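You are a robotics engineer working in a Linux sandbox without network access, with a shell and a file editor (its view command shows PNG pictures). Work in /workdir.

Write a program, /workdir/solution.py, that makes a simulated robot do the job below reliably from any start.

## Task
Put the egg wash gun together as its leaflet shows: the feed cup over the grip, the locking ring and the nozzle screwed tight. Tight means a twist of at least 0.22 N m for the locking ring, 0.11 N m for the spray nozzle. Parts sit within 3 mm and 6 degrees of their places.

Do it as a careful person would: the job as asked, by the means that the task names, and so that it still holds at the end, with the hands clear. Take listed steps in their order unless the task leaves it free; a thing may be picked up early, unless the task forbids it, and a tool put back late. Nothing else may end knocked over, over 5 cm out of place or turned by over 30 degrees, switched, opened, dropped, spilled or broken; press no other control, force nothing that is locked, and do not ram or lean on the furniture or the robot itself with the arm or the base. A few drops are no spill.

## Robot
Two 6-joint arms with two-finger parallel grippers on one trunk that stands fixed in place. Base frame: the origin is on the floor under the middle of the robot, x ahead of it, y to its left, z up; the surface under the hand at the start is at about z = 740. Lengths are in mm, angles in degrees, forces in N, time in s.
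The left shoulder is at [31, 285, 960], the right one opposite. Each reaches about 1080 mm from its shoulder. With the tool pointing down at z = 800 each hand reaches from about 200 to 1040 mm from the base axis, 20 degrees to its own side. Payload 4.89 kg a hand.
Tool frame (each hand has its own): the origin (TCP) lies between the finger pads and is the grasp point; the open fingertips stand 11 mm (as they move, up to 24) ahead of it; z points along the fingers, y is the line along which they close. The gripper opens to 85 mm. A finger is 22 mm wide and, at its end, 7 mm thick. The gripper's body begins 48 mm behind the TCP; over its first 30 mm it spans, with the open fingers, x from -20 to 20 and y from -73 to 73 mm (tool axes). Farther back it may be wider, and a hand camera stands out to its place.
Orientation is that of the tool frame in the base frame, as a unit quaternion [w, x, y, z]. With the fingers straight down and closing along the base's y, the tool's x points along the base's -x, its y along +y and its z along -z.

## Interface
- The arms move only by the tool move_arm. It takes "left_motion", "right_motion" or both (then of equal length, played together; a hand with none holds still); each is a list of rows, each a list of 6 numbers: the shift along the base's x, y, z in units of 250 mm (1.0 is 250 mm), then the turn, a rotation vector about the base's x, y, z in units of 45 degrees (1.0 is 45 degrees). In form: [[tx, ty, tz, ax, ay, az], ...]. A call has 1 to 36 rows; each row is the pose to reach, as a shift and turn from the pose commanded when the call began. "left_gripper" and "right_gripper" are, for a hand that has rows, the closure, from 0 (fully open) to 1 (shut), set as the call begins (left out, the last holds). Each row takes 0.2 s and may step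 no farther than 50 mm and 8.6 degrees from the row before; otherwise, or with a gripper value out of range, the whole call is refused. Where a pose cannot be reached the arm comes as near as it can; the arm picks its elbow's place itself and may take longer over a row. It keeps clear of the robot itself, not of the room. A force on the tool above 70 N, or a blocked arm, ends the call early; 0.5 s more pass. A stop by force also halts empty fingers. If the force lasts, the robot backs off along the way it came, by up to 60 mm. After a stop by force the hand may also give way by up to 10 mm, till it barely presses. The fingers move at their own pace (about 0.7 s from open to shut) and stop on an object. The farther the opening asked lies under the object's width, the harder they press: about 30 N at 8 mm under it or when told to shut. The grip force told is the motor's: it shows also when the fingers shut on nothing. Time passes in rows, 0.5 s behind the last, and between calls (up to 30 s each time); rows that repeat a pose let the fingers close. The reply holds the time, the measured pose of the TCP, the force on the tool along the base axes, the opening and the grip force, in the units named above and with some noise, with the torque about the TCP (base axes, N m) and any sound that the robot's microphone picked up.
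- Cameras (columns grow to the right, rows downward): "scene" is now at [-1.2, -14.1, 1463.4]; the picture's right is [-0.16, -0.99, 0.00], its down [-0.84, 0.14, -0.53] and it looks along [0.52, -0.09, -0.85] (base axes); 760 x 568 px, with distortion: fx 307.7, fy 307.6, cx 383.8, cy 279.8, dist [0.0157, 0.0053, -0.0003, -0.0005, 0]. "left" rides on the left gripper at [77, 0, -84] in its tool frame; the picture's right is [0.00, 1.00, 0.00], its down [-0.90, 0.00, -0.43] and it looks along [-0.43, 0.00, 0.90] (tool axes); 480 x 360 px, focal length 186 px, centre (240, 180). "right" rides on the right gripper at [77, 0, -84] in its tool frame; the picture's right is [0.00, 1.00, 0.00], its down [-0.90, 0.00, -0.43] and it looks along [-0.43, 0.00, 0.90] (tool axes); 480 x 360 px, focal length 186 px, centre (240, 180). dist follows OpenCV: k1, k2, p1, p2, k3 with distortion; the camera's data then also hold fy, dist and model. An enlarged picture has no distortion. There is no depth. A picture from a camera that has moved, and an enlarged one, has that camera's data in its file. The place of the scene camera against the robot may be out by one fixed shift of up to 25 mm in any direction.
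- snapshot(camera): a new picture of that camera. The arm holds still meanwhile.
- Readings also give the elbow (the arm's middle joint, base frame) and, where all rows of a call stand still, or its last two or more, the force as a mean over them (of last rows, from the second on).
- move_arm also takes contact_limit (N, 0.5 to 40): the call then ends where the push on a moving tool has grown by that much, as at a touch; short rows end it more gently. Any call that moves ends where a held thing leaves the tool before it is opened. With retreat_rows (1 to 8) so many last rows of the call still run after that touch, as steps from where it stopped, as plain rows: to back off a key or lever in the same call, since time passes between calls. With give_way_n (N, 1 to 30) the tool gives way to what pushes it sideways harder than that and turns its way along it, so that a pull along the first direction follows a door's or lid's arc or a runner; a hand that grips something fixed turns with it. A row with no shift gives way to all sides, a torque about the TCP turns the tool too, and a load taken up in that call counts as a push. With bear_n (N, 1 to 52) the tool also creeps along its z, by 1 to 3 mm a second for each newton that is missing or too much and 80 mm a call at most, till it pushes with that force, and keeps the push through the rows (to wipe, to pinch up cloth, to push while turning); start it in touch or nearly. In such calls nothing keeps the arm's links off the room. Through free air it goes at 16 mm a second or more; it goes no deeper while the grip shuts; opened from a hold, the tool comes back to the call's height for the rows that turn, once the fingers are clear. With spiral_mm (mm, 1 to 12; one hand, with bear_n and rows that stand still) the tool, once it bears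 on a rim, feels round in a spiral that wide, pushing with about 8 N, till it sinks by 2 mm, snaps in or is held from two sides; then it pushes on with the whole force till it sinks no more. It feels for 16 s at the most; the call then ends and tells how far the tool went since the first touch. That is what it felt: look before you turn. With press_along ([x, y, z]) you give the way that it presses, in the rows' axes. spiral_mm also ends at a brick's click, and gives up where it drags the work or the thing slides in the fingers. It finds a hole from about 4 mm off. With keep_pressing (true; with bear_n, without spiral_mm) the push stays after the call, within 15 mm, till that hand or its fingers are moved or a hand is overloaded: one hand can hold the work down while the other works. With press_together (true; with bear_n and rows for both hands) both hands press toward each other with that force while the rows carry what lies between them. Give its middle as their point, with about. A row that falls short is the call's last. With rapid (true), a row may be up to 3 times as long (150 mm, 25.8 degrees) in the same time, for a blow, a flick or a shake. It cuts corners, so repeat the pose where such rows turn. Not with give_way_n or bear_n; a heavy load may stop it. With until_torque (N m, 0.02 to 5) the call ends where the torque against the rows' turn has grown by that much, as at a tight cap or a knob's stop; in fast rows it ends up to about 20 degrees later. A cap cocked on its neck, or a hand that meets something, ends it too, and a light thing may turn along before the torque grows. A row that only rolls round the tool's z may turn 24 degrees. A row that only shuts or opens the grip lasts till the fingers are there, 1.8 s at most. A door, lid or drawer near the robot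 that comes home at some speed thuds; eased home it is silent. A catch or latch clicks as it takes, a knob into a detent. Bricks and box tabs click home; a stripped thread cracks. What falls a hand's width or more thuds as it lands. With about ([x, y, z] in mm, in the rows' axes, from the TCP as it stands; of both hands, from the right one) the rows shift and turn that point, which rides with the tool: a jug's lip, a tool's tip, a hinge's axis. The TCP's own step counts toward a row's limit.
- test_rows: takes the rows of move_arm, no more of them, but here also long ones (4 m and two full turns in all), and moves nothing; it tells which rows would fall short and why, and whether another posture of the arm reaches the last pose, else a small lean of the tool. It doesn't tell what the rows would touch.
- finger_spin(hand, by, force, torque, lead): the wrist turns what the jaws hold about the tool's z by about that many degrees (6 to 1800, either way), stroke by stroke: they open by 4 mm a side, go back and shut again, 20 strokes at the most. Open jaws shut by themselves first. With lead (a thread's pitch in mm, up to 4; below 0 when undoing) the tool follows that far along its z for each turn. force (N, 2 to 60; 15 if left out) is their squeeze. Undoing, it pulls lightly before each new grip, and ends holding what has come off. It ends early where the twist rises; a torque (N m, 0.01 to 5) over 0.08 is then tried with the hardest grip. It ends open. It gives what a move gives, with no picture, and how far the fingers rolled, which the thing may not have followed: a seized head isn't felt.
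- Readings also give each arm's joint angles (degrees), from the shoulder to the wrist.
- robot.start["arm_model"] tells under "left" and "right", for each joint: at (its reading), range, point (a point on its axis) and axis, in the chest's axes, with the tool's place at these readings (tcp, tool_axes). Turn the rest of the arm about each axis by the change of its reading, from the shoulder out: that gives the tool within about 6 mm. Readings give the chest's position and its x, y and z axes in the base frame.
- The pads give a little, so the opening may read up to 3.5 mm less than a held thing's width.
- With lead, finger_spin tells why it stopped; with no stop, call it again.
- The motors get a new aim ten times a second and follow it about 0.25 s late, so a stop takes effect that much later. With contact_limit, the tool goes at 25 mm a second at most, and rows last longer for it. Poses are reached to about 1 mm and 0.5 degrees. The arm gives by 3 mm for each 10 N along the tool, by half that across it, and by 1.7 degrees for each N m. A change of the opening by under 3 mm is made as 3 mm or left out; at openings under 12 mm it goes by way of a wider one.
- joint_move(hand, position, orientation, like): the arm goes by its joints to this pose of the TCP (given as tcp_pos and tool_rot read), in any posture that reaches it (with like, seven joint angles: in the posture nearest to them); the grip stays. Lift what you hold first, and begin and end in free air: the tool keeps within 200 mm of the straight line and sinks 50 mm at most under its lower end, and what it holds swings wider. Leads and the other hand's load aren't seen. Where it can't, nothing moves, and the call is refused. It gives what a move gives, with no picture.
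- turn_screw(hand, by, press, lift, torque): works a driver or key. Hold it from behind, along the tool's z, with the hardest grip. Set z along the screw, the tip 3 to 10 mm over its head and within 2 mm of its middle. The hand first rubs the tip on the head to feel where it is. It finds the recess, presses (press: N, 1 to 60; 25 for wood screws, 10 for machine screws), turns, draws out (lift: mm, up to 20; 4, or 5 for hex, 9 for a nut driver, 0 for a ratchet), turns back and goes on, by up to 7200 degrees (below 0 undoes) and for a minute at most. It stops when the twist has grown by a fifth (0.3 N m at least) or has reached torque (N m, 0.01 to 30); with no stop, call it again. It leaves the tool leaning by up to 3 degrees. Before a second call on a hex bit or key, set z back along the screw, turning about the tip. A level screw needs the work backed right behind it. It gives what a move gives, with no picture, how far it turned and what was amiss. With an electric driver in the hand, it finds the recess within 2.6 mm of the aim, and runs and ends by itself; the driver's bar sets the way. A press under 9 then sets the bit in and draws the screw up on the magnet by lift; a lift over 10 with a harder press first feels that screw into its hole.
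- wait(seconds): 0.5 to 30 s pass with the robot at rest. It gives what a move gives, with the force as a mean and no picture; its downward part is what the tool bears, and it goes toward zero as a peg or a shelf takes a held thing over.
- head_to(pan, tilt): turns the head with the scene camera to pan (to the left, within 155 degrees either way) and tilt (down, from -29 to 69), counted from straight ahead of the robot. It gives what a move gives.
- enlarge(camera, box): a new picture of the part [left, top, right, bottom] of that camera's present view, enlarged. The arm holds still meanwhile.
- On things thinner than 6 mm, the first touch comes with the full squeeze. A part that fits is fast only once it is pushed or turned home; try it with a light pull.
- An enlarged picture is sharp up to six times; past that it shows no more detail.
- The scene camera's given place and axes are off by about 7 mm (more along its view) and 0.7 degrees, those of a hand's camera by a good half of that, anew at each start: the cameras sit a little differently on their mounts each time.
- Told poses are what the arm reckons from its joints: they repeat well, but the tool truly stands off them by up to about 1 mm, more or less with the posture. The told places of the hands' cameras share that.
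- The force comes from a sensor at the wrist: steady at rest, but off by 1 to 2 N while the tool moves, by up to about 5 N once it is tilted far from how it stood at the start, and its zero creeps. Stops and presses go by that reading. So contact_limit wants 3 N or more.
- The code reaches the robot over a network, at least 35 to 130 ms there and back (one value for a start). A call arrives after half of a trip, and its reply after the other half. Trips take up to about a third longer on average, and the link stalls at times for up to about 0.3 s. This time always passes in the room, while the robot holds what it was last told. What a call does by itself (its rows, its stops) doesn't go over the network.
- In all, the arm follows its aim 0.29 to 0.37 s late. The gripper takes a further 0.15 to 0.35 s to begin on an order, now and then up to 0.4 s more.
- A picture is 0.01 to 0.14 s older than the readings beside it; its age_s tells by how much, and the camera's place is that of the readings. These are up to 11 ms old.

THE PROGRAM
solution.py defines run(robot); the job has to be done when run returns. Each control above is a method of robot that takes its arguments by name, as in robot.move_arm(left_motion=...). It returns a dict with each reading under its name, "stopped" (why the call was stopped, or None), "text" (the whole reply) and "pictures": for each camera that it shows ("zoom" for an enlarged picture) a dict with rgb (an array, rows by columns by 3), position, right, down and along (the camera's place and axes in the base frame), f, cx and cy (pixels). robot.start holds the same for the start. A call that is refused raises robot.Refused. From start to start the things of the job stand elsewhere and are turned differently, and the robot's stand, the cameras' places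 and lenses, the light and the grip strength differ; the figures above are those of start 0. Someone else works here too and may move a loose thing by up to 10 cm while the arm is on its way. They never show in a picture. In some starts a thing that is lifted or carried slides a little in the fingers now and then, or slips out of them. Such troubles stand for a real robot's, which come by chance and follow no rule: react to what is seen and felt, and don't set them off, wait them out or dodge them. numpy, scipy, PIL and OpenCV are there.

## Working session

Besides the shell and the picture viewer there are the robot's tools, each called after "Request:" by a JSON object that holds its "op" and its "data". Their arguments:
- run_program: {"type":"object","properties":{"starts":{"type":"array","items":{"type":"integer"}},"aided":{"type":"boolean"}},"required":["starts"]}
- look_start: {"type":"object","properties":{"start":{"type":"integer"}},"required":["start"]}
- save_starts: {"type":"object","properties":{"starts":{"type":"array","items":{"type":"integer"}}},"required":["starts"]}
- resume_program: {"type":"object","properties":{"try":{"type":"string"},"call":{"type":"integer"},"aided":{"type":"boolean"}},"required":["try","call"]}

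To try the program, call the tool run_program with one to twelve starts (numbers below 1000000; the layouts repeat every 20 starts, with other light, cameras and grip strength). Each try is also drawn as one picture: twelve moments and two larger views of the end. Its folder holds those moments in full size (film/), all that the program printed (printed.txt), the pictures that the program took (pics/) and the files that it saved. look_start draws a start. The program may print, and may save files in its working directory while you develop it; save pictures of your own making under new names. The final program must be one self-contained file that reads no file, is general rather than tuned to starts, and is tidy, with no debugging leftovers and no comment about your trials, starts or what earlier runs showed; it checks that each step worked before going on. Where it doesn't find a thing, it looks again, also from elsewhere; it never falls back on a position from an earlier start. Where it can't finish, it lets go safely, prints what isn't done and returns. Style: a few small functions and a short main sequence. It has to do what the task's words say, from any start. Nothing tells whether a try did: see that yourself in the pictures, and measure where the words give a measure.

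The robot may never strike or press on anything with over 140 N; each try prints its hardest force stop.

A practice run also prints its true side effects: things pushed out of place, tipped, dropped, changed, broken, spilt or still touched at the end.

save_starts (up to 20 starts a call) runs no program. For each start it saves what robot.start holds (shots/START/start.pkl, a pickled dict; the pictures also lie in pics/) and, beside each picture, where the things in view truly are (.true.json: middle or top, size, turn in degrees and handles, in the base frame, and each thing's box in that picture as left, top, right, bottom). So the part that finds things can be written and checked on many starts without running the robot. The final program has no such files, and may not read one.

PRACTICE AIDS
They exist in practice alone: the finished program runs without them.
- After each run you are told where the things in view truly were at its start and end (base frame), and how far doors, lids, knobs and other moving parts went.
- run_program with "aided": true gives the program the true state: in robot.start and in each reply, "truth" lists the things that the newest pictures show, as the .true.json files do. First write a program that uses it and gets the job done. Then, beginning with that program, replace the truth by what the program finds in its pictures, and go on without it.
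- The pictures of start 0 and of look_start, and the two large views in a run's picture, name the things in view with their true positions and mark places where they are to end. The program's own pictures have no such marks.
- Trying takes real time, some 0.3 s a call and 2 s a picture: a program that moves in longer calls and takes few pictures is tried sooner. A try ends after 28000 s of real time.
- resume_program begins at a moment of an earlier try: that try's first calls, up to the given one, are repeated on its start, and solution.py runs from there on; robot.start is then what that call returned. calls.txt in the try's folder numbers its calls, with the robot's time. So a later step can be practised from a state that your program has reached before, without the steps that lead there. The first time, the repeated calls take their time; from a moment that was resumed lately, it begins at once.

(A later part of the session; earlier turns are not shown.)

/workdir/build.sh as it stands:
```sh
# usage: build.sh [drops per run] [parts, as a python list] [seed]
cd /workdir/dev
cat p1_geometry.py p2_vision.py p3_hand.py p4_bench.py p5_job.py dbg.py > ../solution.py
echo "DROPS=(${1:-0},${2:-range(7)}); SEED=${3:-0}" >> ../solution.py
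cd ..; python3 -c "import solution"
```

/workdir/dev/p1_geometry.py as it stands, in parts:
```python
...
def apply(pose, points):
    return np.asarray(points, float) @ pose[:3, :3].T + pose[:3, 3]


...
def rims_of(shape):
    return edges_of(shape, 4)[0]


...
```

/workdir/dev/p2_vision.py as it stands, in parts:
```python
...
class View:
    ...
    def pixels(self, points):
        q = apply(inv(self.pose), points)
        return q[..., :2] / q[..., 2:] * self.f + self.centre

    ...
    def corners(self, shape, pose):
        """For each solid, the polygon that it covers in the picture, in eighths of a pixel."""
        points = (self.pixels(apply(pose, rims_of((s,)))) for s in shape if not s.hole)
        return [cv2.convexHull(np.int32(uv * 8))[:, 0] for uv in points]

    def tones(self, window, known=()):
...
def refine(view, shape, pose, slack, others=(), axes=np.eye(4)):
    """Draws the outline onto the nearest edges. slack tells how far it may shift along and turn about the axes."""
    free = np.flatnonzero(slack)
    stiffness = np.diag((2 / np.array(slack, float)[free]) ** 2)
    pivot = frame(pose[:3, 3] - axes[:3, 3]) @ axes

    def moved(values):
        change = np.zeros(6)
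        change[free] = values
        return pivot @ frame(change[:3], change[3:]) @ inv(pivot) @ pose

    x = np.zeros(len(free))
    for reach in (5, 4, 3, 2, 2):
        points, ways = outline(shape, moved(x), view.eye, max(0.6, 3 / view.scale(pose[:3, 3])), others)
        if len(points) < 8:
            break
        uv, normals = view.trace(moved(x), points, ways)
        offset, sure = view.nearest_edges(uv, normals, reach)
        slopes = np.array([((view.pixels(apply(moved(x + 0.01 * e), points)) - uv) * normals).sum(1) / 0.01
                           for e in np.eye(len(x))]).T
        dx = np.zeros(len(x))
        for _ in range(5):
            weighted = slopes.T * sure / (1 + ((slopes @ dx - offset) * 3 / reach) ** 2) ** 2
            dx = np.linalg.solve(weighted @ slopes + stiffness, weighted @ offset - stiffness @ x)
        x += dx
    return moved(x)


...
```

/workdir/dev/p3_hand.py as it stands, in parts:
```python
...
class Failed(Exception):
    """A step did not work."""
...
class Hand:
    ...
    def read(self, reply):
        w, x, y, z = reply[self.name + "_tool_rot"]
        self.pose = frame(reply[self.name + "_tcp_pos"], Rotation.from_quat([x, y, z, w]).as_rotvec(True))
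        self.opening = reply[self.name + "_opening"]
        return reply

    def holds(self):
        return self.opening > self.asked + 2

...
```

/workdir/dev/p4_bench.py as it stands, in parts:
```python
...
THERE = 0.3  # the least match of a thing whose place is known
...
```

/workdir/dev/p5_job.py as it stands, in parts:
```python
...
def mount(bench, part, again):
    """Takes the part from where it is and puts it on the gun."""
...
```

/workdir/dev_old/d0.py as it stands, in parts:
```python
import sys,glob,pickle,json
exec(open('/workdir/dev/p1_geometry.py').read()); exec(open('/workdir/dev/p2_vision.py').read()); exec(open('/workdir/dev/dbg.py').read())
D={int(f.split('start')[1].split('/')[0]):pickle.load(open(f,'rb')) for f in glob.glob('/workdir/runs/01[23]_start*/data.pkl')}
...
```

```bash
cd /workdir; cat dev/p3_hand.py; cat dev/p4_bench.py
```

```text
# ---------------------------------------------------------------- the hands

class Failed(Exception):
    """A step did not work."""


CAMERA = np.array([[0, -0.902, -0.431, 77], [1, 0, 0, 0], [0, -0.431, 0.902, -84], [0, 0, 0, 1]])
WRIST = (block(-20, 20, 80, -100, -48), rod(-200, -98, 38), rod(-300, -200, 50),
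         block(-55, -30, 36, -123, -83), block(35, 99, 44, -120, -83))


def fingertips(opening):
    """How far the fingertips stand ahead of the TCP."""
    return 24.3 - 13.3 * (max(opening - 5, 0) / 80) ** 2.2


def fingers(opening):
    """The shape of the fingers and their links, in the tool frame."""
    tip, side = fingertips(opening), opening / 2
    return tuple(solid for way in (1, -1) for solid in (
        block(-11, 11, 7, tip - 38, tip, way * (side + 3.5)), block(-11, 11, 8, tip - 38, tip - 6, way * (side + 10)),
        block(-17, 17, 30, tip - 62, tip - 40, way * (side + 18)),
        block(-20, 20, 20, -95, tip - 62, way * (55 + opening / 10))))


class Hand:
    """One arm with its gripper and its camera."""

    def __init__(self, robot, name):
        self.robot, self.name = robot, name
        self.side = 1 if name == "left" else -1
        self.shoulder = np.add(robot.start["arm_model"][name]["point"][0], robot.start["chest position"])
        self.mount = np.eye(4)  # the camera's true pose against its told one
        self.load, self.held = None, None  # the part in the fingers, and its pose in the tool frame
        self.asked = 85  # the opening that was asked for
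        self.mishaps = 0
        self.read(robot.start)

    def read(self, reply):
        w, x, y, z = reply[self.name + "_tool_rot"]
        self.pose = frame(reply[self.name + "_tcp_pos"], Rotation.from_quat([x, y, z, w]).as_rotvec(True))
        self.opening = reply[self.name + "_opening"]
        return reply

    def holds(self):
        return self.opening > self.asked + 2

    def wrist(self, point, z):
        """For a tool at this point with this z: the axes of the two joints before the last, and where they meet."""
        out = (point - 242 * z - self.shoulder)[:2]
        across = at(yaw=bearing(out) + self.side * np.degrees(np.arcsin(134 / max(norm(out), 150))))[:3, 1]
        outward = unit(np.cross(z, across))
        return across, outward, point - 242 * z - 100 * outward

    def roll(self, tool):
        """The angle of the last joint."""
        outward = self.wrist(tool[:3, 3], tool[:3, 2])[1]
        return np.degrees(np.arctan2(np.cross(outward, tool[:3, 0]) @ tool[:3, 2], -outward @ tool[:3, 0]))

    def rolled(self, point, z=(0, 0, -1), roll=0):
        """The tool's pose at this point with this z and this angle of the last joint."""
        tool, z = frame(point), unit(np.array(z, float))
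        x = -self.wrist(tool[:3, 3], z)[1]
        tool[:3, :3] = np.c_[x, np.cross(z, x), z]
        return tool @ at(yaw=-roll)

    def reaches(self, tool):
        across, _, joint = self.wrist(tool[:3, 3], tool[:3, 2])
        out, up = np.cross(joint - self.shoulder, across)[2], (joint - self.shoulder)[2]
        from_other = norm((apply(tool, (0, 0, -242)) - self.shoulder * (1, -1, 1))[:2])
        return (out > 90 and np.hypot(out, up) < 795 and from_other > 330
                and abs(across @ tool[:3, 2]) < 0.85 and abs(self.roll(tool)) < 171)

    def gap(self, tool, opening, points):
        """How far the hand at this pose stays from the points and from the table."""
        across, _, joint = self.wrist(tool[:3, 3], tool[:3, 2])
        housings = joint + np.outer((0, 127), self.side * across)
        return min(distance(WRIST + fingers(opening), apply(inv(tool), points)).min(),
                   distance(self.load.shape, apply(inv(tool @ self.held), points)).min() if self.load else np.inf,
                   norm(points[::5, None] - housings, axis=2).min() - 70,
                   apply(tool, rims_of(WRIST))[:, 2].min() - TABLE - 5, joint[2] - TABLE - 80)

    def path(self, start, goal, step=40):
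        """Poses along a straight line, with the last joint kept within its range."""
        ends = [np.r_[tool[:3, 3], tool[:3, 2], self.roll(tool)] for tool in (start, goal)]

        def line(n):
            return [self.rolled(s[:3], s[3:6], s[6]) for s in np.linspace(*ends, n + 1)]

        rough = line(10)
        turn = max(norm(turn_of(b @ inv(a))) for a, b in zip(rough, rough[1:])) * 10
        return line(int(max(norm(goal[:3, 3] - start[:3, 3]) / step, turn / 7.5)) + 1)[1:]

    def play(self, poses, **options):
        """Plays the poses; returns why the arm stopped, if it did."""
        for first in range(0, len(poses), 20):
            batch = poses[first:first + 20] + [poses[first:first + 20][-1]] * 2
            rows = [[*(p - self.pose)[:3, 3] / 250, *turn_of(p @ inv(self.pose)) / 45] for p in batch]
            try:
                reply = self.read(self.robot.move_arm(**{self.name + "_motion": np.array(rows).tolist()}, **options))
            except self.robot.Refused as refusal:
                raise Failed(f"a move was refused: {refusal}") from refusal
            if norm((self.pose - batch[-1])[:3, 3]) > 3 and not reply["stopped"]: note("   off", self.name, self.pose, batch[-1], "roll", self.roll(batch[-1]), len(batch))  # dev
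            if reply["stopped"] or norm((self.pose - batch[-1])[:3, 3]) > 15:
                return reply["stopped"] or "the arm fell short"
        return None

    def move(self, *goals, step=40):
        poses = [self.pose]
        for goal in goals:
            if np.abs(goal - poses[-1]).max() > 1e-3:
                poses += self.path(poses[-1], goal, step) + [goal]
        stopped = self.play(poses[1:])
        if stopped:
            raise Failed(stopped)

    def feel(self, goal, step=5):
        """Goes slowly to the goal, or until it touches something."""
        return self.play(self.path(self.pose, goal, step), contact_limit=6)

    def rise(self, height, step=15):
        self.move(at(z=height) @ self.pose, step=step)

    def travel(self, goal, height):
        """Up to this height, across, and down to the goal."""
        corners = [self.within_reach(lifted(end, height)) for end in (self.pose, goal)]
        self.move(*corners, goal, step=20 if self.load else 40)

    def grip(self, opening):
        self.asked = float(np.clip(opening, 0, 85))
        self.play([self.pose], **{self.name + "_gripper": 1 - self.asked / 85})

    def look(self, point, size):
        """An enlarged picture whose height spans about this size around the point."""
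        q = apply(inv(self.pose @ CAMERA @ self.mount), point)
        half = np.array([4, 3]) * np.clip(round(186 * size / q[2] / 6), 10, 60)
        middle = np.clip(np.round((240, 180) + 186 * q[:2] / q[2]), half, (480, 360) - half)
        reply = self.robot.enlarge(camera=self.name, box=[int(v) for v in (*middle - half, *middle + half)])
        view = View(reply["pictures"]["zoom"], self.mount)
        view.hand = [(fingers(self.opening), self.pose)]
        view.tool = self.pose  # dev
        if self.load:
            view.hand.append((self.load.shape, self.pose @ self.held))
        return view

    def calibrate(self, gun):
        """Finds how the camera sits on the hand from several views of the gun's mouth."""
        mouth, sights = apply(gun, (0, 0, 92)), []
        for roll, height, back in ((0, 200, -30), (-70, 200, -70), (-70, 70, 0), (-25, 70, -30), (25, 70, 0),
                                   (70, 70, -30), (70, 150, -70), (35, 200, 10)):
            self.move(self.within_reach(self.rolled(mouth + (0, 0, height), roll=roll) @ at(back)))
            view = self.look(mouth, 80)
            poses = [frame(unit(view.eye - mouth) * depth) @ gun for depth in range(-18, 19, 3)]
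            pose = refine(view, MOUTH, search(view, MOUTH, poses, grid(18, 0.8), 0.8), (5, 5, 5, 0, 0, 3))
            note("cal", self.name, match(view, MOUTH, pose), pose)  # dev
            if match(view, MOUTH, pose) > 0.6:
                sights.append((view.told, apply(inv(view.pose) @ pose, (0, 0, 92))))

        def errors(x):
            pairs = [(apply(inv(told @ frame(x[:3], x[3:6])), (*x[6:], mouth[2])), seen) for told, seen in sights]
            misses = [(*(e[:2] - s[:2] * e[2] / s[2]), 0.3 * (e[2] - s[2])) for e, s in pairs]
            return np.r_[np.ravel(misses), 0.2 * x[3:6]]

        best = least_squares(errors, np.r_[np.zeros(6), mouth[:2]], loss="cauchy", f_scale=0.3)
        note("mount", best.x, np.abs(best.fun).max())  # dev
        if np.sum(norm(best.fun[:-3].reshape(-1, 3), axis=1) < 0.6) < 6:
            raise Failed("the views of the gun's mouth did not agree")
        self.mount = frame(best.x[:3], best.x[3:6])

    def within_reach(self, tool):
        """The pose, or the nearest one that the arm reaches on the line to its shoulder."""
        way = np.r_[unit((tool[:3, 3] - self.shoulder)[:2]), 0]
        for shift in sorted(range(-300, 200, 10), key=abs):
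            if self.reaches(frame(way * shift) @ tool):
                return frame(way * shift) @ tool
        raise Failed("a place is out of reach")


# ---------------------------------------------------------------- finding things

HIGH = TABLE + 330  # from this height on a hand clears everything
RASTER = np.array([(x, y, TABLE) for y, way in ((300, 1), (100, -1), (-100, 1), (-300, -1))
                   for x in (280, 440, 600, 760)[::way]])
SEEN = 0.43  # the least match of a thing that is searched for
THERE = 0.3  # the least match of a thing whose place is known


def attempt(step, tries, mend):
    """Tries the step so many times, and mends things in between."""
    for count in range(1, tries + 1):
        try:
            if count > 1:
                mend()
            return step(count > 1)
        except Failed as error:
            note("FAILED", error)  # dev
            if count == tries:
                raise


def find_leaflet(view):
    """The pose of the leaflet in the head camera's picture, or None."""
    poses = [resting(LEAFLET, *LEAFLET.tilts, yaw=yaw) for yaw in range(-60, 70, 4)]
    score, pose = best_of(spot(view, view.tones(1200), LEAFLET, poses))
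    note("leaflet", score)  # dev
    if score < 0.45:
        return None
    middle = apply(pose, middle_of(LEAFLET.shape))
    poses = [frame(unit(view.eye - middle) * depth) @ spun(pose, middle, yaw)
             for yaw in range(-10, 11, 2) for depth in range(-30, 31, 15)]
    pose = refine(view, LEAFLET.shape, search(view, LEAFLET.shape, poses, grid(28, 4), 5), (20, 20, 20, 0, 0, 5))
    return frame(view.ground(view.pixels(pose[:3, 3]), TABLE) - pose[:3, 3]) @ pose


class Bench:
    """The two hands, and what is known of the things on the table."""

    def __init__(self, robot):
        self.robot = robot
        self.hands = Hand(robot, "left"), Hand(robot, "right")
        self.busy = self.hands[0]  # the hand that last took a part
        self.places = {}  # the poses of the things on the table
        self.built = {}  # the heights of the parts on the gun
        self.unsure = {}  # the height of a part that may be on the gun
        self.upset = set()  # the parts that may have been tipped over
        self.spots = []  # points that are known to be on the table
        self.searches = 0

    def shape_of(self, thing):
        return gun_with(self.built) if thing is GUN else thing.shape

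    def model_of(self, thing):
        """The shape to look for: the gun's mouth shows until the barrel covers it."""
        return self.shape_of(thing) if BARREL in self.built else thing.shape

    def tilts_of(self, thing):
        return thing.tilts if thing in self.upset else thing.tilts[:1]

    def known(self, *but):
        """Shape and pose of all that is on the table, but for these things."""
        places = {thing: pose for thing, pose in self.places.items() if thing not in but}
        return [(self.shape_of(thing), pose) for thing, pose in places.items()] + [
            (part.shape, places[GUN] @ at(z=height)) for part, height in self.unsure.items() if GUN in places]

    def cloud(self, *but):
        return np.vstack([apply(pose, bulk_of(shape)) for shape, pose in self.known(*but)] + [(0, 0, 0)])

    def vacant(self, points, *but):
        return all(distance(shape, apply(inv(pose), points)).min() > 4 for shape, pose in self.known(*but))

    def in_sight(self, tool, point, *but):
        return self.vacant(np.linspace(point, (tool @ CAMERA)[:3, 3], 40), *but)

    def free_spot(self, part):
        cloud = self.cloud(part)[:, :2]
        return max(self.spots, key=lambda spot: min(norm(cloud - spot, axis=1).min(), 160) - norm(spot - (480, 0)) / 10)

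    def hand_for(self, point):
        return max(self.hands, key=lambda hand: (hand.load is not None, hand.side * point[1]))

    def park(self, hand):
        rest = tool_at((330, hand.side * 620, HIGH + 30), 0)
        if norm(hand.pose - rest) > 10:
            hand.travel(rest, rest[2, 3])

    def go(self, hand, goal):
        """Takes the hand over everything to the goal, or to as low above it as there is room."""
        self.park(self.hands[hand is self.hands[0]])
        cloud = self.cloud()

        def lowest(poses_at, height):
            while height < HIGH + 30 and any(hand.gap(pose, hand.opening, cloud) < 12 for pose in poses_at(height)):
                height += 20
            return height

        goal = lifted(goal, lowest(lambda z: [lifted(goal, z)], goal[2, 3]))
        above = lifted(goal, TABLE + top_of(self.shape_of(GUN)) + 35)
        least = max(above[2, 3], hand.pose[2, 3])
        hand.travel(above, lowest(lambda z: hand.path(lifted(hand.pose, z), lifted(goal, z)), least))
        if above[2, 3] > goal[2, 3] and hand.feel(goal):
            raise Failed("the hand met something on its way down")

    def overview(self, point, size, hand=None):
        hand = hand or self.hand_for(point)
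        self.go(hand, hand.within_reach(hand.rolled((*point[:2], HIGH))))
        return hand.look(point, size)

    def close_view(self, thing, point, yaw=None):
        """A picture of the point from above; with a yaw, one that looks aslant in about that direction."""
        hand, size = self.hand_for(point), size_of(self.model_of(thing)) + 60
        over = (*point[:2], np.clip(TABLE + size, TABLE + 150, HIGH))
        roll, back = (0, 0) if yaw is None else (hand.roll(tool_at(over, yaw)), 70)
        tools = [hand.within_reach(hand.rolled(over, roll=np.clip(wrap(roll + turn), -160, 160)) @ at(back))
                 for turn in (0, 40, -40, 80, -80, 130, -130)]
        self.go(hand, max(tools, key=lambda tool: self.in_sight(tool, point, thing)))
        return hand.look(point, size)

    def survey(self):
        """Finds the leaflet and the gun, calibrates the hands' cameras, and finds the parts."""
        for hand in self.hands:
            self.park(hand)
        for pan, tilt in ((0, 48), (15, 42), (-15, 54)):
            self.robot.head_to(pan=pan, tilt=tilt)
            box = [0, 0, *self.robot.start["pictures"]["scene"]["rgb"].shape[1::-1]]
            view = View(self.robot.enlarge(camera="scene", box=box)["pictures"]["zoom"])
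            leaflet = find_leaflet(view)
            if leaflet is not None:
                self.places[LEAFLET] = leaflet
                break
        guns = spot(view, view.tones(600, self.known()), GUN, rests(GUN, 0))
        note("scene leaflet", leaflet, truth(LEAFLET), "gun", [(round(g[0], 2), fmt(g[1])) for g in guns])  # dev
        if leaflet is not None:
            self.confirm(LEAFLET, leaflet, 60)
        if guns:
            self.places[GUN] = best_of(guns)[1]
        self.find_gun(moved=True)
        for hand in self.hands:
            attempt(lambda again: self.calibrate(hand), 3, self.find_gun)
        self.sweep(PARTS, RASTER)
        middles = [apply(pose, middle_of(shape))[:2] for shape, pose in self.known(LEAFLET)]
        self.spots = [share * a + (1 - share) * b for a, b in permutations(middles, 2) for share in (0.5, 0.8)]

    def calibrate(self, hand):
        self.overview(apply(self.places[GUN], (0, 0, 92)), 300, hand)
        hand.calibrate(self.places[GUN])

    def find_gun(self, moved=False):
        if not self.find(GUN, moved):
            raise Failed("the gun was not found")

    def find(self, thing, moved=False):
        """Looks for the thing where it last was, then around there, then everywhere, and tells whether it found it."""
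        last = self.places.pop(thing, None)
        if last is not None and (moved or not self.confirm(thing, last)):
            self.sweep([thing], [apply(last, middle_of(thing.shape))], 360)
        if thing not in self.places:
            self.sweep([thing], RASTER + self.searches % 2 * np.array([50, 70, 0]))
            self.searches += 1
        if thing not in self.places:
            self.upset.add(thing)
        return thing in self.places

    def sweep(self, things, points, size=260):
        """Looks for the things around these points."""
        candidates, tried = [], []
        for point in points:
            view = self.overview(point, size)
            tones = view.tones(200, self.known() + view.hand)
            candidates += [(score, thing, pose) for thing in things for tilt in self.tilts_of(thing)
                           for score, pose in spot(view, tones, thing, rests(thing, tilt))]
            keep("sweep", things[0], view, self.places)  # dev
        for score, thing, pose in sorted(candidates, key=lambda candidate: -candidate[0]):
            middle = apply(pose, middle_of(thing.shape))
            new = all(other is not thing or norm(point - middle) > 8 for other, point in tried)
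            if thing not in self.places and score > 0.12 and new and self.vacant(middle) and len(tried) < 2 * len(things) + 6:
                tried.append((thing, middle))
                note("candidate", thing, score, tilt_of(pose))  # dev
                with suppress(Failed):
                    self.confirm(thing, pose)

    def confirm(self, thing, pose, span=14):
        """Takes a close look whether the thing is at about this pose, and notes where it is."""
        shape = self.model_of(thing)
        if self.tilts_of(thing) in ((0,), LEAFLET.tilts):
            view = self.close_view(thing, apply(pose, middle_of(shape)))
            turn = {15: 0, 60: 30}.get(thing.period, 15)
            score, pose = fit(view, shape, pose, span, turn, self.known(thing) + view.hand)
            shot("confirm " + thing.name, view, shape, pose); keep("confirm", thing, view, pose)  # dev
        else:
            score, pose = self.identify(thing, pose)
        note("confirm", thing, score, pose, truth(thing))  # dev
        found = score > SEEN and self.vacant(apply(pose, middle_of(shape)), thing)
        if found:
            self.places[thing] = pose
        return found

    def identify(self, part, pose):
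        """Tells from three views which way up and which way round a part rests near this pose: (match, pose)."""
        def fitted(view, pose, span, turn):
            turn *= lies(pose) or part.period > 15
            return fit(view, part.shape, pose, span, turn, self.known(part) + view.hand)

        views, fits = [], []
        for turn in (None, 0, 180):
            point = apply(pose, middle_of(part.shape))
            views.append(self.close_view(part, point, None if turn is None else bearing(pose[:2, 2]) + turn))
            fits += [fitted(views[-1], resting(part, tilt, point, yaw), 18, 30) for tilt in self.tilts_of(part)
                     for yaw in range(0, 360 if tilt % 180 else part.period, 60)]
            pose = best_of(fits)[1]
        guesses = sorted(fits, key=lambda guess: -guess[0])[:8]
        verdicts = [[fitted(view, pose, 4, 3) for view in views] for _, pose in guesses]
        for v in verdicts: note("  guess %.0f %.0f" % (tilt_of(v[0][1]), bearing(v[0][1][:2, 2])), *[f[0] for f in v])  # dev
        for v in views: keep("id%d" % views.index(v), part, v, pose); shot("id%d" % views.index(v), v, part.shape, pose)  # dev
        return best_of((np.mean([score for score, _ in verdict]), best_of(verdict)[1]) for verdict in verdicts)
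```

```bash
cd /workdir; cat dev/p5_job.py; cat dev/dbg.py; cat lg.sh chk.sh
```

```text
# ---------------------------------------------------------------- planning

Grasp = namedtuple("Grasp", [
    "tool",  # the tool's pose in the part's frame
    "width",  # between the fingers
    "flaw",
    "askew",  # whether the part may turn as the fingers close
], defaults=(0, False))
Move = namedtuple("Move", "merit hand grasp goal")


def pinches(place, width, leans):
    """Grasps from above with the fingertips at this place; leaning fingers hold with their lower corner."""
    return [Grasp(place @ pitched(180 + lean) @ at(6 * np.sign(lean), 0, -fingertips(width)), width) for lean in leans]


def grasps(part, pose):
    """The ways to hold a part at this pose so that it can be turned towards upright."""
    if not lies(pose):
        x, z, width = part.hold
        foot = np.eye(4) if tilt_of(pose) < 90 else at(z=top_of(part.shape)) @ pitched(180)
        yaws = {CUP: [0], BARREL: range(30, 360, 60)}.get(part, range(0, 360, 15))
        return [way for yaw in yaws for way in pinches(foot @ at(x, 0, z, yaw), width, (0, 25, -25, 45, -45))]
    (low, high, width), ways = part.waist, []
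    for angle in (50, 60, 70, 80, 90):  # between the fingers and the part's axis
        lean, sine, cosine = tilt_of(pose) - angle, np.sin(np.radians(angle)), np.cos(np.radians(angle))
        room = apply(pose, (0, 0, low + 11))[2] - TABLE
        depth = min(6.5, (room - 11 * abs(np.sin(np.radians(lean)))) / np.cos(np.radians(lean)))
        z = low + 11 * sine + depth * cosine
        first = z - min(depth / max(cosine, 1e-3), 11 / sine)  # from here on the pads cover the axis
        tool = inv(pose) @ at(*apply(pose, (0, 0, z)), bearing(pose[:2, 2])) @ pitched(180 + lean) @ at(z=depth - fingertips(width))
        ways += [Grasp(tool @ at(yaw=yaw), width, 2 * (6.5 - depth)) for yaw in (0, 180) if first < high - 4]
    return ways


def plain_grasps(part, pose):
    """The ways to hold a lying part at its middle, from any side."""
    (x, y, z), ways = apply(pose, middle_of(part.shape)), []
    for yaw in range(0, 360, 15) if lies(pose) else ():
        place = inv(pose) @ at(x, y, max(TABLE + 2, z - 8), bearing(pose[:2, 2]) + yaw)
        points = np.abs(apply(inv(place), bulk_of(part.shape)))
        width = 2 * points[points[:, 0] < 11, 1].max()
        ways += [way._replace(flaw=abs(wrap(4 * yaw)) / 15, askew=yaw % 90 > 0)
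                 for way in pinches(place, width, (0, 20, -20, 35, -35)) if width < 60]
    return ways


def merit(hand, tool, opening, cloud, close=None):
    """How good a pose is for the hand, or -inf; the points in close may come very near."""
    if tilt_of(tool) < 88 or not hand.reaches(tool) or not hand.reaches(at(z=100) @ tool):
        return -np.inf
    room = min(25, hand.gap(tool, opening, cloud), np.inf if close is None else 4 + 4 * hand.gap(tool, opening, close))
    ease = hand.side * tool[1, 3] / 100 - abs(hand.roll(tool)) / 30 + tilt_of(tool) / 2 - 2 * hand.mishaps
    return room + ease if room > 3 else -np.inf


def best_moves(bench, part, pose, ways, goals_of):
    """Some moves by these grasps to their goals, the best first."""
    others, around = bench.cloud(part), bench.cloud(part, GUN)
    gun = apply(bench.places[GUN], bulk_of(bench.shape_of(GUN)))
    middle, moves = apply(pose, middle_of(part.shape)), []
    for hand in bench.hands:
        picks = [(merit(hand, pose @ way.tool, way.width + 20, others) - way.flaw
                  + 15 * bench.in_sight(at(z=75) @ pose @ way.tool, middle, part), way) for way in ways]
        enough = len(moves) + 100
        for first, way in sorted(picks, key=lambda pick: -pick[0]):
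            if first > -np.inf and len(moves) < enough:
                puts = [(merit(hand, goal @ way.tool, way.width + 14, around, gun), goal) for goal in goals_of(way)]
                moves += [Move(first + second, hand, way, goal) for second, goal in puts if second > -np.inf]
    return sorted(moves, key=lambda move: -move.merit)


def moves_aside(bench, part, pose, gain):
    """Moves to a free spot of the table, that bring the part's axis by this angle nearer to upright."""
    def goals_of(way):
        poses = [frame(turn=angle * (pose @ way.tool)[:3, 1]) @ pose for angle in {gain, -gain}]
        return [settled(part, at(yaw=yaw) @ turned, spot) for turned in poses for yaw in range(0, 360, 30)
                if abs(tilt_of(pose) - tilt_of(turned) - gain) < 2]

    spot = bench.free_spot(part)
    return best_moves(bench, part, pose, grasps(part, pose) + plain_grasps(part, pose), goals_of)


def moves_on(bench, part, pose):
    """Moves to the gun. A part that is upside down, or whose flats are unsure, is first turned on the table."""
    if tilt_of(pose) > 135:
        return moves_aside(bench, part, pose, 90)
    if lies(pose) and part in (BARREL, RING):
        return moves_aside(bench, part, pose, tilt_of(pose))
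    goals = [bench.places[GUN] @ at(z=part.loose, yaw=yaw) for yaw in range(0, 360, part.period)]
    return best_moves(bench, part, pose, grasps(part, pose), lambda way: goals)


def next_move(bench, part):
    """The best move towards the gun, or else one to a place from where there is such a move."""
    moves = moves_on(bench, part, bench.places[part])
    if moves:
        return moves[0]
    moves = moves_aside(bench, part, bench.places[part], 0)
    if not moves:
        raise Failed(f"no hand can take the {part.name}")
    return next((move for move in moves[:40] if moves_on(bench, part, move.goal)), moves[0])


# ---------------------------------------------------------------- handling

def pick(bench, part, move):
    hand, (tool, width, _, askew), pose = move.hand, move.grasp, bench.places[part]
    note("pick", part, move.merit, hand.name, "tilt %.0f roll %.0f" % (180 - tilt_of(pose @ tool), hand.roll(pose @ tool)), "width", width, "put tilt %.0f roll %.0f" % (180 - tilt_of(move.goal @ tool), hand.roll(move.goal @ tool)))  # dev
    bench.busy = hand
    hand.grip(width + 20)
    bench.go(hand, at(z=75) @ pose @ tool)
    view = hand.look(apply(pose, middle_of(part.shape)), size_of(part.shape) + 25)
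    score, pose = fit(view, part.shape, pose, 6, 3 * (part.period > 15 or lies(pose)), bench.known(part) + view.hand)
    note("hover", part, score, pose, truth(part)); shot("hover", view, part.shape, pose); keep("hover", part, view, pose)  # dev
    if score < (THERE if lies(pose) else SEEN):
        raise Failed(f"the {part.name} was no longer there")
    bench.upset.add(part)
    bench.places[part] = pose
    hand.move(at(z=75) @ pose @ tool)
    if hand.feel(pose @ tool) and (hand.pose - pose @ tool)[2, 3] > 2:
        raise Failed(f"the fingers met something on their way to the {part.name}")
    hand.grip((part.hold[2] if askew else width) - (4 if part is SPRING else 9))
    note("gripped", hand.opening, LAST[0][hand.name + "_grip_force"], (hand.pose - pose @ tool)[:3, 3])  # dev
    hand.load, hand.held = part, inv(hand.pose) @ pose
    hand.held[1, 3] = inv(tool)[1, 3]
    try:
        if not (hand.holds() if askew else -2.7 < hand.opening - width < (3.3 if lies(pose) else 1.7)):
            raise Failed(f"the fingers did not close on the {part.name}")
        hand.rise(12, step=4)
        if not askew and check_load(hand) > 4:
            raise Failed(f"the {part.name} did not come up with the fingers")
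    except Failed:
        hand.feel(pose @ tool, 2)
        release(hand)
        raise
    del bench.places[part]
    hand.rise(50)


def check_load(hand, around=()):
    """Makes sure that the part is in the fingers, follows it if it has slid, and returns by how much.

    With the things that are now around it given, it can only have slid up or down.
    """
    part, shape = hand.load, hand.load.shape
    view = hand.look(apply(hand.pose @ hand.held, middle_of(shape)), size_of(shape) + 30)
    hidden = [(fingers(hand.opening) + fingers(hand.opening - 2.4), hand.pose), *around]  # the pads' edges don't count
    expected, axes = hand.pose @ hand.held, at(yaw=bearing(hand.pose[:2, 1]) - 90)

    def fitted(start):
        pose = refine(view, shape, start, (0, 0, 2, 0, 0, 0) if around else (2, 1, 2, 0, 3, 0), hidden, axes)
        return match(view, shape, pose, hidden), pose

    score, pose = fitted(expected)
    if score < SEEN:
        slid = fitted(search(view, shape, [expected], grid(14, 1, axes[:3, (2,) if around else (0, 2)].T), 1, hidden))
        score, pose = slid if slid[0] > score + 0.15 else (score, pose)
    slide = apply(pose, middle_of(shape)) - apply(expected, middle_of(shape))
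    across = norm(np.cross(slide, unit(pose[:3, 3] - view.eye)))  # the depth is the least sure
    note("load", part, score, hand.opening, slide, "x%.1f t%.1f" % (across, turn_of(inv(hand.pose) @ pose @ inv(hand.held))[1]), "exp", expected, truth(part)); shot("load", view, shape, pose, hidden); keep("load", part, view, expected)  # dev
    if not hand.holds() or score < THERE - 0.05:
        raise Failed(f"the {part.name} slipped in the fingers")
    if across < 1.5 and norm(slide) < 4.5 and norm(turn_of(pose @ inv(expected))) < 2.5:
        return 0
    note("adopted")  # dev
    hand.held = inv(hand.pose) @ pose
    return norm(slide)


def release(hand):
    hand.grip(hand.opening + 15)
    hand.load = None
    hand.rise(70)


def set_down(bench, hand, pose):
    part, tool = hand.load, pose @ inv(hand.held)
    bench.go(hand, at(z=80) @ tool)
    hand.feel(at(z=-2) @ tool, 3)
    bench.places[part] = pose
    release(hand)


def measure_gun(bench, hand, parts):
    """Measures where the gun stands now, with these parts on it."""
    gun, shape = bench.places[GUN], gun_with(parts if BARREL in parts else {})
    view = hand.look(apply(gun, (10, 0, top_of(shape) - 25)), 120)
    score, gun = fit(view, shape, gun, 8, 9, view.hand)
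    note("gun", score, gun, truth(GUN)); shot("gun", view, shape, gun, view.hand); keep("gun", GUN, view, gun)  # dev
    if score < SEEN - 0.05:
        raise Failed("the gun was not seen where it had been")
    bench.places[GUN] = gun
    return view


def insert(bench, hand, yaw):
    """Lowers the hand's load onto the gun at this yaw, and tells whether it has come to its place."""
    part, top = hand.load, top_of(bench.shape_of(GUN))

    def tool(height):
        return bench.places[GUN] @ at(z=height, yaw=yaw) @ inv(hand.held)

    def excess():
        return (hand.pose @ hand.held)[2, 3] - TABLE - part.loose

    def home(touches):
        return excess() < part.leeway and (part is SPRING or bool(touches) and excess() > -4)

    above = tool(top + 35)
    bench.go(hand, hand.rolled(above[:3, 3], roll=hand.roll(above)) @ at(-25, 40))
    measure_gun(bench, hand, bench.built)
    bench.go(hand, tool(top + 35))
    check_load(hand)
    hand.move(tool(top + 35), tool(top + 14))
    hand.move(tool(top + 6))
    for _ in range(3):
        touches = hand.feel(at(z=-6 - excess()) @ hand.pose)
        note("down", str(touches)[:40], excess(), truth(part))  # dev
        if not home(touches):
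            check_load(hand, bench.known())
        if touches and excess() > part.leeway:
            hand.play([hand.pose], bear_n=8, spiral_mm=3, press_along=[0, 0, -1])
            note("spiral", excess(), LAST[0][hand.name + "_ft_force"], hand.pose @ hand.held, truth(part))  # dev
        if home(touches):
            return hand.holds()
    return False


def put_on(bench, move):
    hand, yaw = move.hand, yaw_of(inv(bench.places[GUN]) @ move.goal)
    for offset in (0, 3, -3):
        if insert(bench, hand, yaw + offset):
            return release(hand)
        hand.rise(50, step=5)
    raise Failed(f"the {hand.load.name} did not go onto the gun")


def sits(bench, part, height):
    """Whether the part is on the gun at this height. If it sits too high, its place is noted."""
    hand, shape = bench.busy, part.shape
    shifts, least = (grid(1.5, 0.5, np.eye(3)), 0.58) if part is SPRING else (grid(16, 0.5, [(0, 0, 1)]) + (0, 0, 8), SEEN)
    bench.unsure = {part: height}
    for roll in (0, 90, -90):
        over = hand.rolled(apply(bench.places[GUN], (0, 0, height + top_of(shape) + 70)), roll=roll)
        bench.go(hand, over @ at(-25))
        view = measure_gun(bench, hand, {**bench.built, part: height})
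        gun = bench.places[GUN]
        hidden = [*view.hand, (BODY, gun), *((other.shape, gun @ at(z=z)) for other, z in bench.built.items())]
        pose = search(view, shape, [gun @ at(z=height)], shifts, 0.8, hidden)
        pose = refine(view, shape, pose, (0.3, 0.3, 2, 0, 0, 2 * (part.period > 15)), hidden)
        seen, excess = match(view, shape, pose, hidden) > least, pose[2, 3] - TABLE - height
        note("sits", part, match(view, shape, pose, hidden), excess, pose, truth(part)); shot("sits", view, shape, pose, hidden); keep("sits", part, view, pose)  # dev
        if seen and abs(excess) < (4 if part is SPRING else 2.5):
            bench.unsure = {}
            bench.places.pop(part, None)
            return True
        if seen and excess > 0:
            bench.places[part] = pose
    return False


def screw(bench, part):
    """Runs the part down its thread until it is tight."""
    def spin(angle, torque):
        reply = bench.robot.finger_spin(hand=hand.name, by=angle, force=25, torque=torque, lead=part.pitch)
        note("spin", reply[hand.name + "_joint angles"][-1])  # dev
        return hand.read(reply)["stopped"]

    hand, (_, z, width) = bench.busy, part.hold
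    tool = hand.rolled(apply(bench.places[GUN], (0, 0, part.loose + z + fingertips(width))))
    bench.unsure = {part: part.loose}
    hand.grip(width + 14)
    bench.go(hand, at(z=60) @ tool)
    if hand.feel(tool):
        raise Failed(f"the fingers met something on their way to the {part.name}")
    stopped = spin(900, part.twist) or spin(900, part.twist) or spin(360, part.twist)
    tight = "torque asked for" in str(stopped)
    if tight:
        spin(12, part.twist + 0.13)  # a margin, over a short way only, since the gun may turn along
    hand.rise(70)
    if not (tight and sits(bench, part, part.seat)):
        raise Failed(f"the {part.name} did not come tight")


def let_go(bench):
    """Puts what the hand still holds down on a free spot."""
    hand = bench.busy
    if hand.load and hand.holds():
        spot = bench.free_spot(hand.load)
        set_down(bench, hand, settled(hand.load, hand.rolled((*spot, TABLE)) @ hand.held, spot))
    hand.load = None
    hand.grip(60)


def recover(bench):
    """After a step that went wrong: lifts the hand, looks for the gun again, and frees the hand."""
    hand = bench.busy
    hand.mishaps += 1
    if hand.pose[2, 3] < HIGH - 60:
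        hand.rise(60, step=8)
    if not hand.holds():
        let_go(bench)
    bench.find_gun()
    let_go(bench)


def mount(bench, part, again):
    """Takes the part from where it is and puts it on the gun."""
    height = part.loose if part.twist else part.seat
    if (again or part not in bench.places) and not bench.find(part) and sits(bench, part, height):
        return
    for _ in range(4):
        if part not in bench.places:
            raise Failed(f"the {part.name} was not found")
        bench.unsure = {}
        move = next_move(bench, part)
        pick(bench, part, move)
        if move.goal[2, 3] > TABLE + 60:
            put_on(bench, move)
            break
        set_down(bench, move.hand, move.goal)
        bench.find(part)
    if not sits(bench, part, height):
        bench.places.pop(part, None)
        raise Failed(f"the {part.name} does not sit on the gun")


def run(robot):
    robot = Spy(robot)  # dev
    bench = Bench(robot)
    robot.bench = bench  # dev
    try:
        bench.survey()
        for part in PARTS:
            attempt(lambda again: mount(bench, part, again), 6, lambda: recover(bench))
            if part.twist:
                attempt(lambda again: screw(bench, part), 3, lambda: recover(bench))
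            bench.built[part] = part.seat
    except Failed as error:
        print(f"Not done ({error}):", ", ".join(part.name for part in PARTS if part not in bench.built))
        with suppress(Failed):
            let_go(bench)
    for hand in bench.hands:
        with suppress(Failed):
            bench.park(hand)
    for t in (GUN,) + PARTS: note("end", t, truth(t))  # dev


# ---------------------------------------------------------------- DEV ONLY
import pickle, time, os
np.set_printoptions(precision=2, suppress=True, linewidth=200)
def draw(v,shape,T,others=(),sc=1,im=None,col=(255,255,0)):
    if im is None: im=cv2.resize(np.ascontiguousarray(v.rgb[...,::-1]),None,fx=sc,fy=sc,interpolation=cv2.INTER_CUBIC)
    p,_=outline(shape,T,v.eye,max(.6,4/v.scale(T[:3,3])),others)
    for u in (v.pixels(apply(T,p))+.5)*sc-.5:
        if abs(u).max()<1e4: cv2.circle(im,(int(u[0]*8),int(u[1]*8)),5,col,-1,cv2.LINE_AA,3)
    return im
def fmt(T): return '%s %s'%(T[:3,3],turn_of(T))
DROPS=(0,range(7)); SEED=0
TRUTH={}; CALLS=[0]; LOG=[None]; LAST=[None]
def note(*a):
    def f(x):
        if isinstance(x,np.ndarray) and x.shape==(4,4): return fmt(x)
        if isinstance(x,(float,np.floating)): return '%.2f'%x
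        if isinstance(x,Thing): return x.name
        return str(x)
    s='#%d '%CALLS[0]+' '.join(map(f,a))
    if LOG[0]: LOG[0].write(s+'\n'); LOG[0].flush()
    else: print(s)
def shot(tag,v,shape,T,others=()):
    if LOG[0]:
        cv2.imwrite('o%03d_%s.jpg'%(CALLS[0],tag.replace(' ','_')),draw(v,shape,T,others))
NAMES=dict(zip([p.name for p in PARTS]+['gun'],['gun piston','piston spring','pump barrel','locking ring','feed cup','swirl valve','spray nozzle','spray gun body']))
def true_pose(T,name):
    t=T[NAMES.get(name,name)]; x,y,z=t['centre']
    if name=='gun': return at(x,y,TABLE,t['yaw'])@at(-60)
    if name=='leaflet': return at(x,y,TABLE,t['yaw']+90)@at(-96)@pitched(30)
    if 'cup' in name: return at(x,y,t['foot_top_z'][0],t['yaw'])@at(-44.7)
    if t['tilt']==90: return at(x,y,z,t['yaw'])@pitched(90)@at(z=-18)
    return at(x,y,t['foot_top_z'][0],t['yaw'])
def truth(thing):
    n=NAMES.get(thing.name,thing.name)
    return 'T:%s t%s'%(fmt(true_pose(TRUTH,thing.name)),TRUTH[n]['tilt']) if n in TRUTH else ''
class Spy:
    def __init__(s,robot):
        s.r=robot; s.start=robot.start; s.Refused=robot.Refused; s.see(robot.start); LOG[0]=open('log.txt','w')
        s.rng=np.random.default_rng(int(abs(sum(robot.start['pictures']['scene']['position'])*100))+SEED)
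        s.todo={}
        for i in s.rng.permutation(DROPS[1])[:DROPS[0]]: s.todo[PARTS[i].name]=int(s.rng.choice([1,2,2,2,3]))
        note('todo',s.todo)
    def see(s,r):
        for t in r.get('truth') or []:
            if t['name']!='leaflet' or abs(t['centre'][1])<400: TRUTH[t['name']]=t
        return r
    def due(s,k):
        b=s.__dict__.get('bench')
        if not b or 'contact_limit' in k or 'bear_n' in k: return False
        h=b.busy; rows=k.get(h.name+'_motion')
        if not h.load or not rows or h.load.name not in s.todo or h.load in b.places or norm(rows[-1][:3])*250<40: return False
        s.todo[h.load.name]-=1
        if s.todo[h.load.name]>0: return False
        del s.todo[h.load.name]; return True
    def drop(s,k):
        h=s.bench.busy; key=h.name+'_motion'; rows=k[key]; m=int(s.rng.integers(1,max(2,len(rows)-2)))
        note('INJECT',h.load,'row',m,'of',len(rows))
        s.see(s.r.move_arm(**{key:rows[:m]}))
        R=lambda row: Rotation.from_rotvec(np.array(row[3:])*45,degrees=True)
        more=[[*np.subtract(q[:3],rows[m-1][:3]),*(R(q)*R(rows[m-1]).inv()).as_rotvec(True)/45] for q in rows[m:m+5]]
        s.r.move_arm(**{key:np.array(more).tolist(),h.name+'_gripper':max(0,1-(h.opening+6)/85)})
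        r=s.see(s.r.move_arm(**{key:[[0]*6]*2,h.name+'_gripper':1-h.asked/85})); CALLS[0]+=3
        return dict(r,stopped='the held thing left the tool')
    def __getattr__(s,n):
        def f(**k):
            if n=='move_arm' and s.due(k): return s.drop(k)
            r=s.see(getattr(s.r,n)(**k)); CALLS[0]+=1; LAST[0]=r
            extra=[l for l in r['text'].split('\n') if not l.startswith(('left','right','time','chest','head'))]
            if n not in('enlarge','snapshot') and (extra or r['stopped']): note('   ',n,r['stopped'],extra)
            return r
        return f
def keep(tag,thing,v,pose):
    if LOG[0]:
        d=dict(v.__dict__,image=None,hand=[(tuple(map(tuple,s)),p) for s,p in v.hand])
        if isinstance(pose,dict): pose={t.name:p for t,p in pose.items()}
        pickle.dump((tag,thing.name,d,pose,dict(TRUTH)),open('k%03d_%s.pkl'%(CALLS[0],tag),'wb'))
# usage: lg.sh rundir [first call] [width]
awk -v f=${2:-0} '{n=substr($1,2)+0; if(n>=f) print}' runs/$1/log.txt | grep -v " cal \|force on the tool changed\| end " | sed -E 's/ +/ /g; s/\[ /[/g; s/ \]/]/g; s/\[-?0\. -?0\. /[/g; s/\. / /g; s/\.\]/]/g; s/ \["stopped.*//; s/([1-9][0-9]*\.[0-9])[0-9]/\1/g' | sed -E 's/ 740\]/]/g' | cut -c1-${3:-170}
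# usage: chk.sh runprefix
for d in runs/$1*; do echo "== $d"; grep "FAILED\| off \|adopted\|spiral " $d/log.txt | sed -E 's/ +/ /g' | cut -c1-130; done
```

```bash
cd /workdir; python3 - <<'E'
import re
def sub(f,a,b):
    s=open(f).read(); assert s.count(a)==1,(f,a,s.count(a)); open(f,'w').write(s.replace(a,b))
sub('dev/p2_vision.py','''        points = (self.pixels(apply(pose, rims_of((s,)))) for s in shape if not s.hole)
        return [cv2.convexHull(np.int32(uv * 8))[:, 0] for uv in points]
''','''        solids = (apply(pose, rims_of((s,))) for s in shape if not s.hole)
        ahead = (points[apply(inv(self.pose), points)[:, 2] > 20] for points in solids)
        return [cv2.convexHull(np.int32(self.pixels(points) * 8))[:, 0] for points in ahead if len(points)]
''')
sub('dev/p5_job.py','''    if not hand.holds() or score < THERE - 0.05:
        raise Failed(f"the {part.name} slipped in the fingers")
    if across < 1.5''','''    seen = score > THERE - 0.05
    if not hand.holds() or not (seen or around):
        raise Failed(f"the {part.name} slipped in the fingers")
    if not seen or across < 1.5''')
sub('dev/p5_job.py','mount(bench, part, again), 6,','mount(bench, part, again), 10,')
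sub('dev/p5_job.py','''    for _ in range(4):
        if part not in''','''    for _ in range(5):
        if part not in''')
E
ls runs | tail -20; ls runs/045*115*/ | head -80
```

```text
039_start108
039_start110
039_start111
039_start112
040_start100
041_start100
042_start100
043_start100
043_start113
043_start114
043_start115
043_start116
043_start117
044_start100
045_start113
045_start114
045_start115
045_start116
045_start117
045_start118
calls.txt
film
film.png
k007_confirm.pkl
k012_sweep.pkl
k014_confirm.pkl
k018_sweep.pkl
k020_sweep.pkl
k022_sweep.pkl
k024_sweep.pkl
k026_sweep.pkl
k028_sweep.pkl
k030_sweep.pkl
k032_sweep.pkl
k035_sweep.pkl
k037_sweep.pkl
k039_sweep.pkl
k041_sweep.pkl
k043_sweep.pkl
k045_sweep.pkl
k047_sweep.pkl
k049_sweep.pkl
k052_confirm.pkl
k056_confirm.pkl
k101_sweep.pkl
k103_sweep.pkl
k105_sweep.pkl
k107_sweep.pkl
k109_sweep.pkl
k111_sweep.pkl
k113_sweep.pkl
k115_sweep.pkl
k118_sweep.pkl
k120_sweep.pkl
k122_sweep.pkl
k124_sweep.pkl
k126_sweep.pkl
k128_sweep.pkl
k130_sweep.pkl
k132_sweep.pkl
k134_confirm.pkl
k139_confirm.pkl
k141_confirm.pkl
k143_confirm.pkl
k147_confirm.pkl
k151_confirm.pkl
k158_id0.pkl
k158_id1.pkl
k158_id2.pkl
k161_hover.pkl
k166_load.pkl
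k177_confirm.pkl
k182_sweep.pkl
k184_sweep.pkl
k186_sweep.pkl
k188_sweep.pkl
k190_sweep.pkl
k192_sweep.pkl
k194_sweep.pkl
k196_sweep.pkl
k199_sweep.pkl
k201_sweep.pkl
k203_sweep.pkl
k205_sweep.pkl
k207_sweep.pkl
k209_sweep.pkl
k211_sweep.pkl
k213_sweep.pkl
k223_id0.pkl
k223_id1.pkl
k223_id2.pkl
k230_hover.pkl
k235_load.pkl
k239_gun.pkl
k241_load.pkl
k245_load.pkl
k250_gun.pkl
k250_sits.pkl
k257_hover.pkl
k262_load.pkl
```

```bash
cd /workdir; sh build.sh
```

```text
(no output)
```

Request:
{"op": "run_program", "data": {"starts": [121], "aided": true}}

```text
start 121: the program ran to its end; ended at 1135 s after 331 calls; force stops 0; side effects: none; picture: runs/046_start121/film.png
truly, at the start (base frame, mm): spray gun body middle [521.0, -51.0, 786.0], turned 10.0 degrees; gun piston middle [354.0, 16.0, 766.0], turned -113.0 degrees; piston spring middle [613.0, 77.0, 750.0], turned 24.0 degrees; pump barrel middle [564.0, 165.0, 776.0], turned 26.0 degrees; feed cup middle [429.0, -250.0, 765.0], turned 10.0 degrees; swirl valve middle [378.0, 216.0, 748.0], turned -27.0 degrees; locking ring middle [413.0, 108.0, 751.0], turned -115.0 degrees; spray nozzle middle [533.0, 105.0, 754.0], turned 22.0 degrees; cube tin middle [615.0, -510.0, 767.0], turned -90.0 degrees; cube tin middle [715.0, -510.0, 767.0], turned -90.0 degrees; leaflet middle [788.0, -8.0, 873.0], turned -86.0 degrees; cube tin middle [615.0, -602.0, 767.0], turned -90.0 degrees; cube tin middle [715.0, -602.0, 767.0], turned -90.0 degrees
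truly, at the end (base frame, mm): spray gun body middle [518.0, -54.0, 786.0], turned 9.0 degrees; gun piston middle [459.0, -63.0, 832.0], turned -135.0 degrees; piston spring middle [458.0, -63.0, 821.0], turned 39.0 degrees; pump barrel middle [458.0, -62.0, 853.0], turned -51.0 degrees; feed cup middle [502.0, -56.0, 863.0], turned 9.0 degrees; swirl valve middle [458.0, -63.0, 893.0], turned -62.0 degrees; locking ring middle [459.0, -63.0, 830.0], turned -152.0 degrees; spray nozzle middle [458.0, -62.0, 896.0], turned -153.0 degrees; frozen plain dough roll middle [595.0, -725.0, 764.0], turned -90.0 degrees; cube tin middle [615.0, -602.0, 767.0], turned -90.0 degrees
```

```bash
cd /workdir; sh chk.sh 046; cat > final.sh <<'E'
# usage: final.sh  -> solution.py without the development aids
cd /workdir/dev
cat p1_geometry.py p2_vision.py p3_hand.py p4_bench.py p5_job.py | grep -v '# dev$' > ../solution.py
cd ..; python3 -c "import solution"; awk 'length>120{print FILENAME": "FNR": "length}' solution.py; wc -l solution.py
E
cp solution.py /tmp/dev_solution.py; sh final.sh; python3 -m pyflakes solution.py; cp /tmp/dev_solution.py solution.py
```

```text
== runs/046_start121
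#175 off left [459.5 -61.2 882.1] [ -31.06 -176.83 1.8 ] [461.9 -61.5 896. ] [ -30.02 -177.25 0.54] roll 18.42 3
#175 spiral 0.02 [-8.4, -7.6, 7.5] [458.99 -62.49 816.52] [ -0.85 0.23 -49.94] T:[459. -62. 817.] [ 0. 0. -50.] t1
#177 off left [461.9 -59. 948.8] [ -30.41 -177.41 0.54] [459.6 -61.7 952.1] [ -31.06 -176.82 2.15] roll 17.47 8
#189 FAILED the fingers did not close on the locking ring
#314 adopted
solution.py: 802: 126
solution.py: 869: 132
solution.py: 1073: 123
1173 solution.py
python3.13: No module named pyflakes
```

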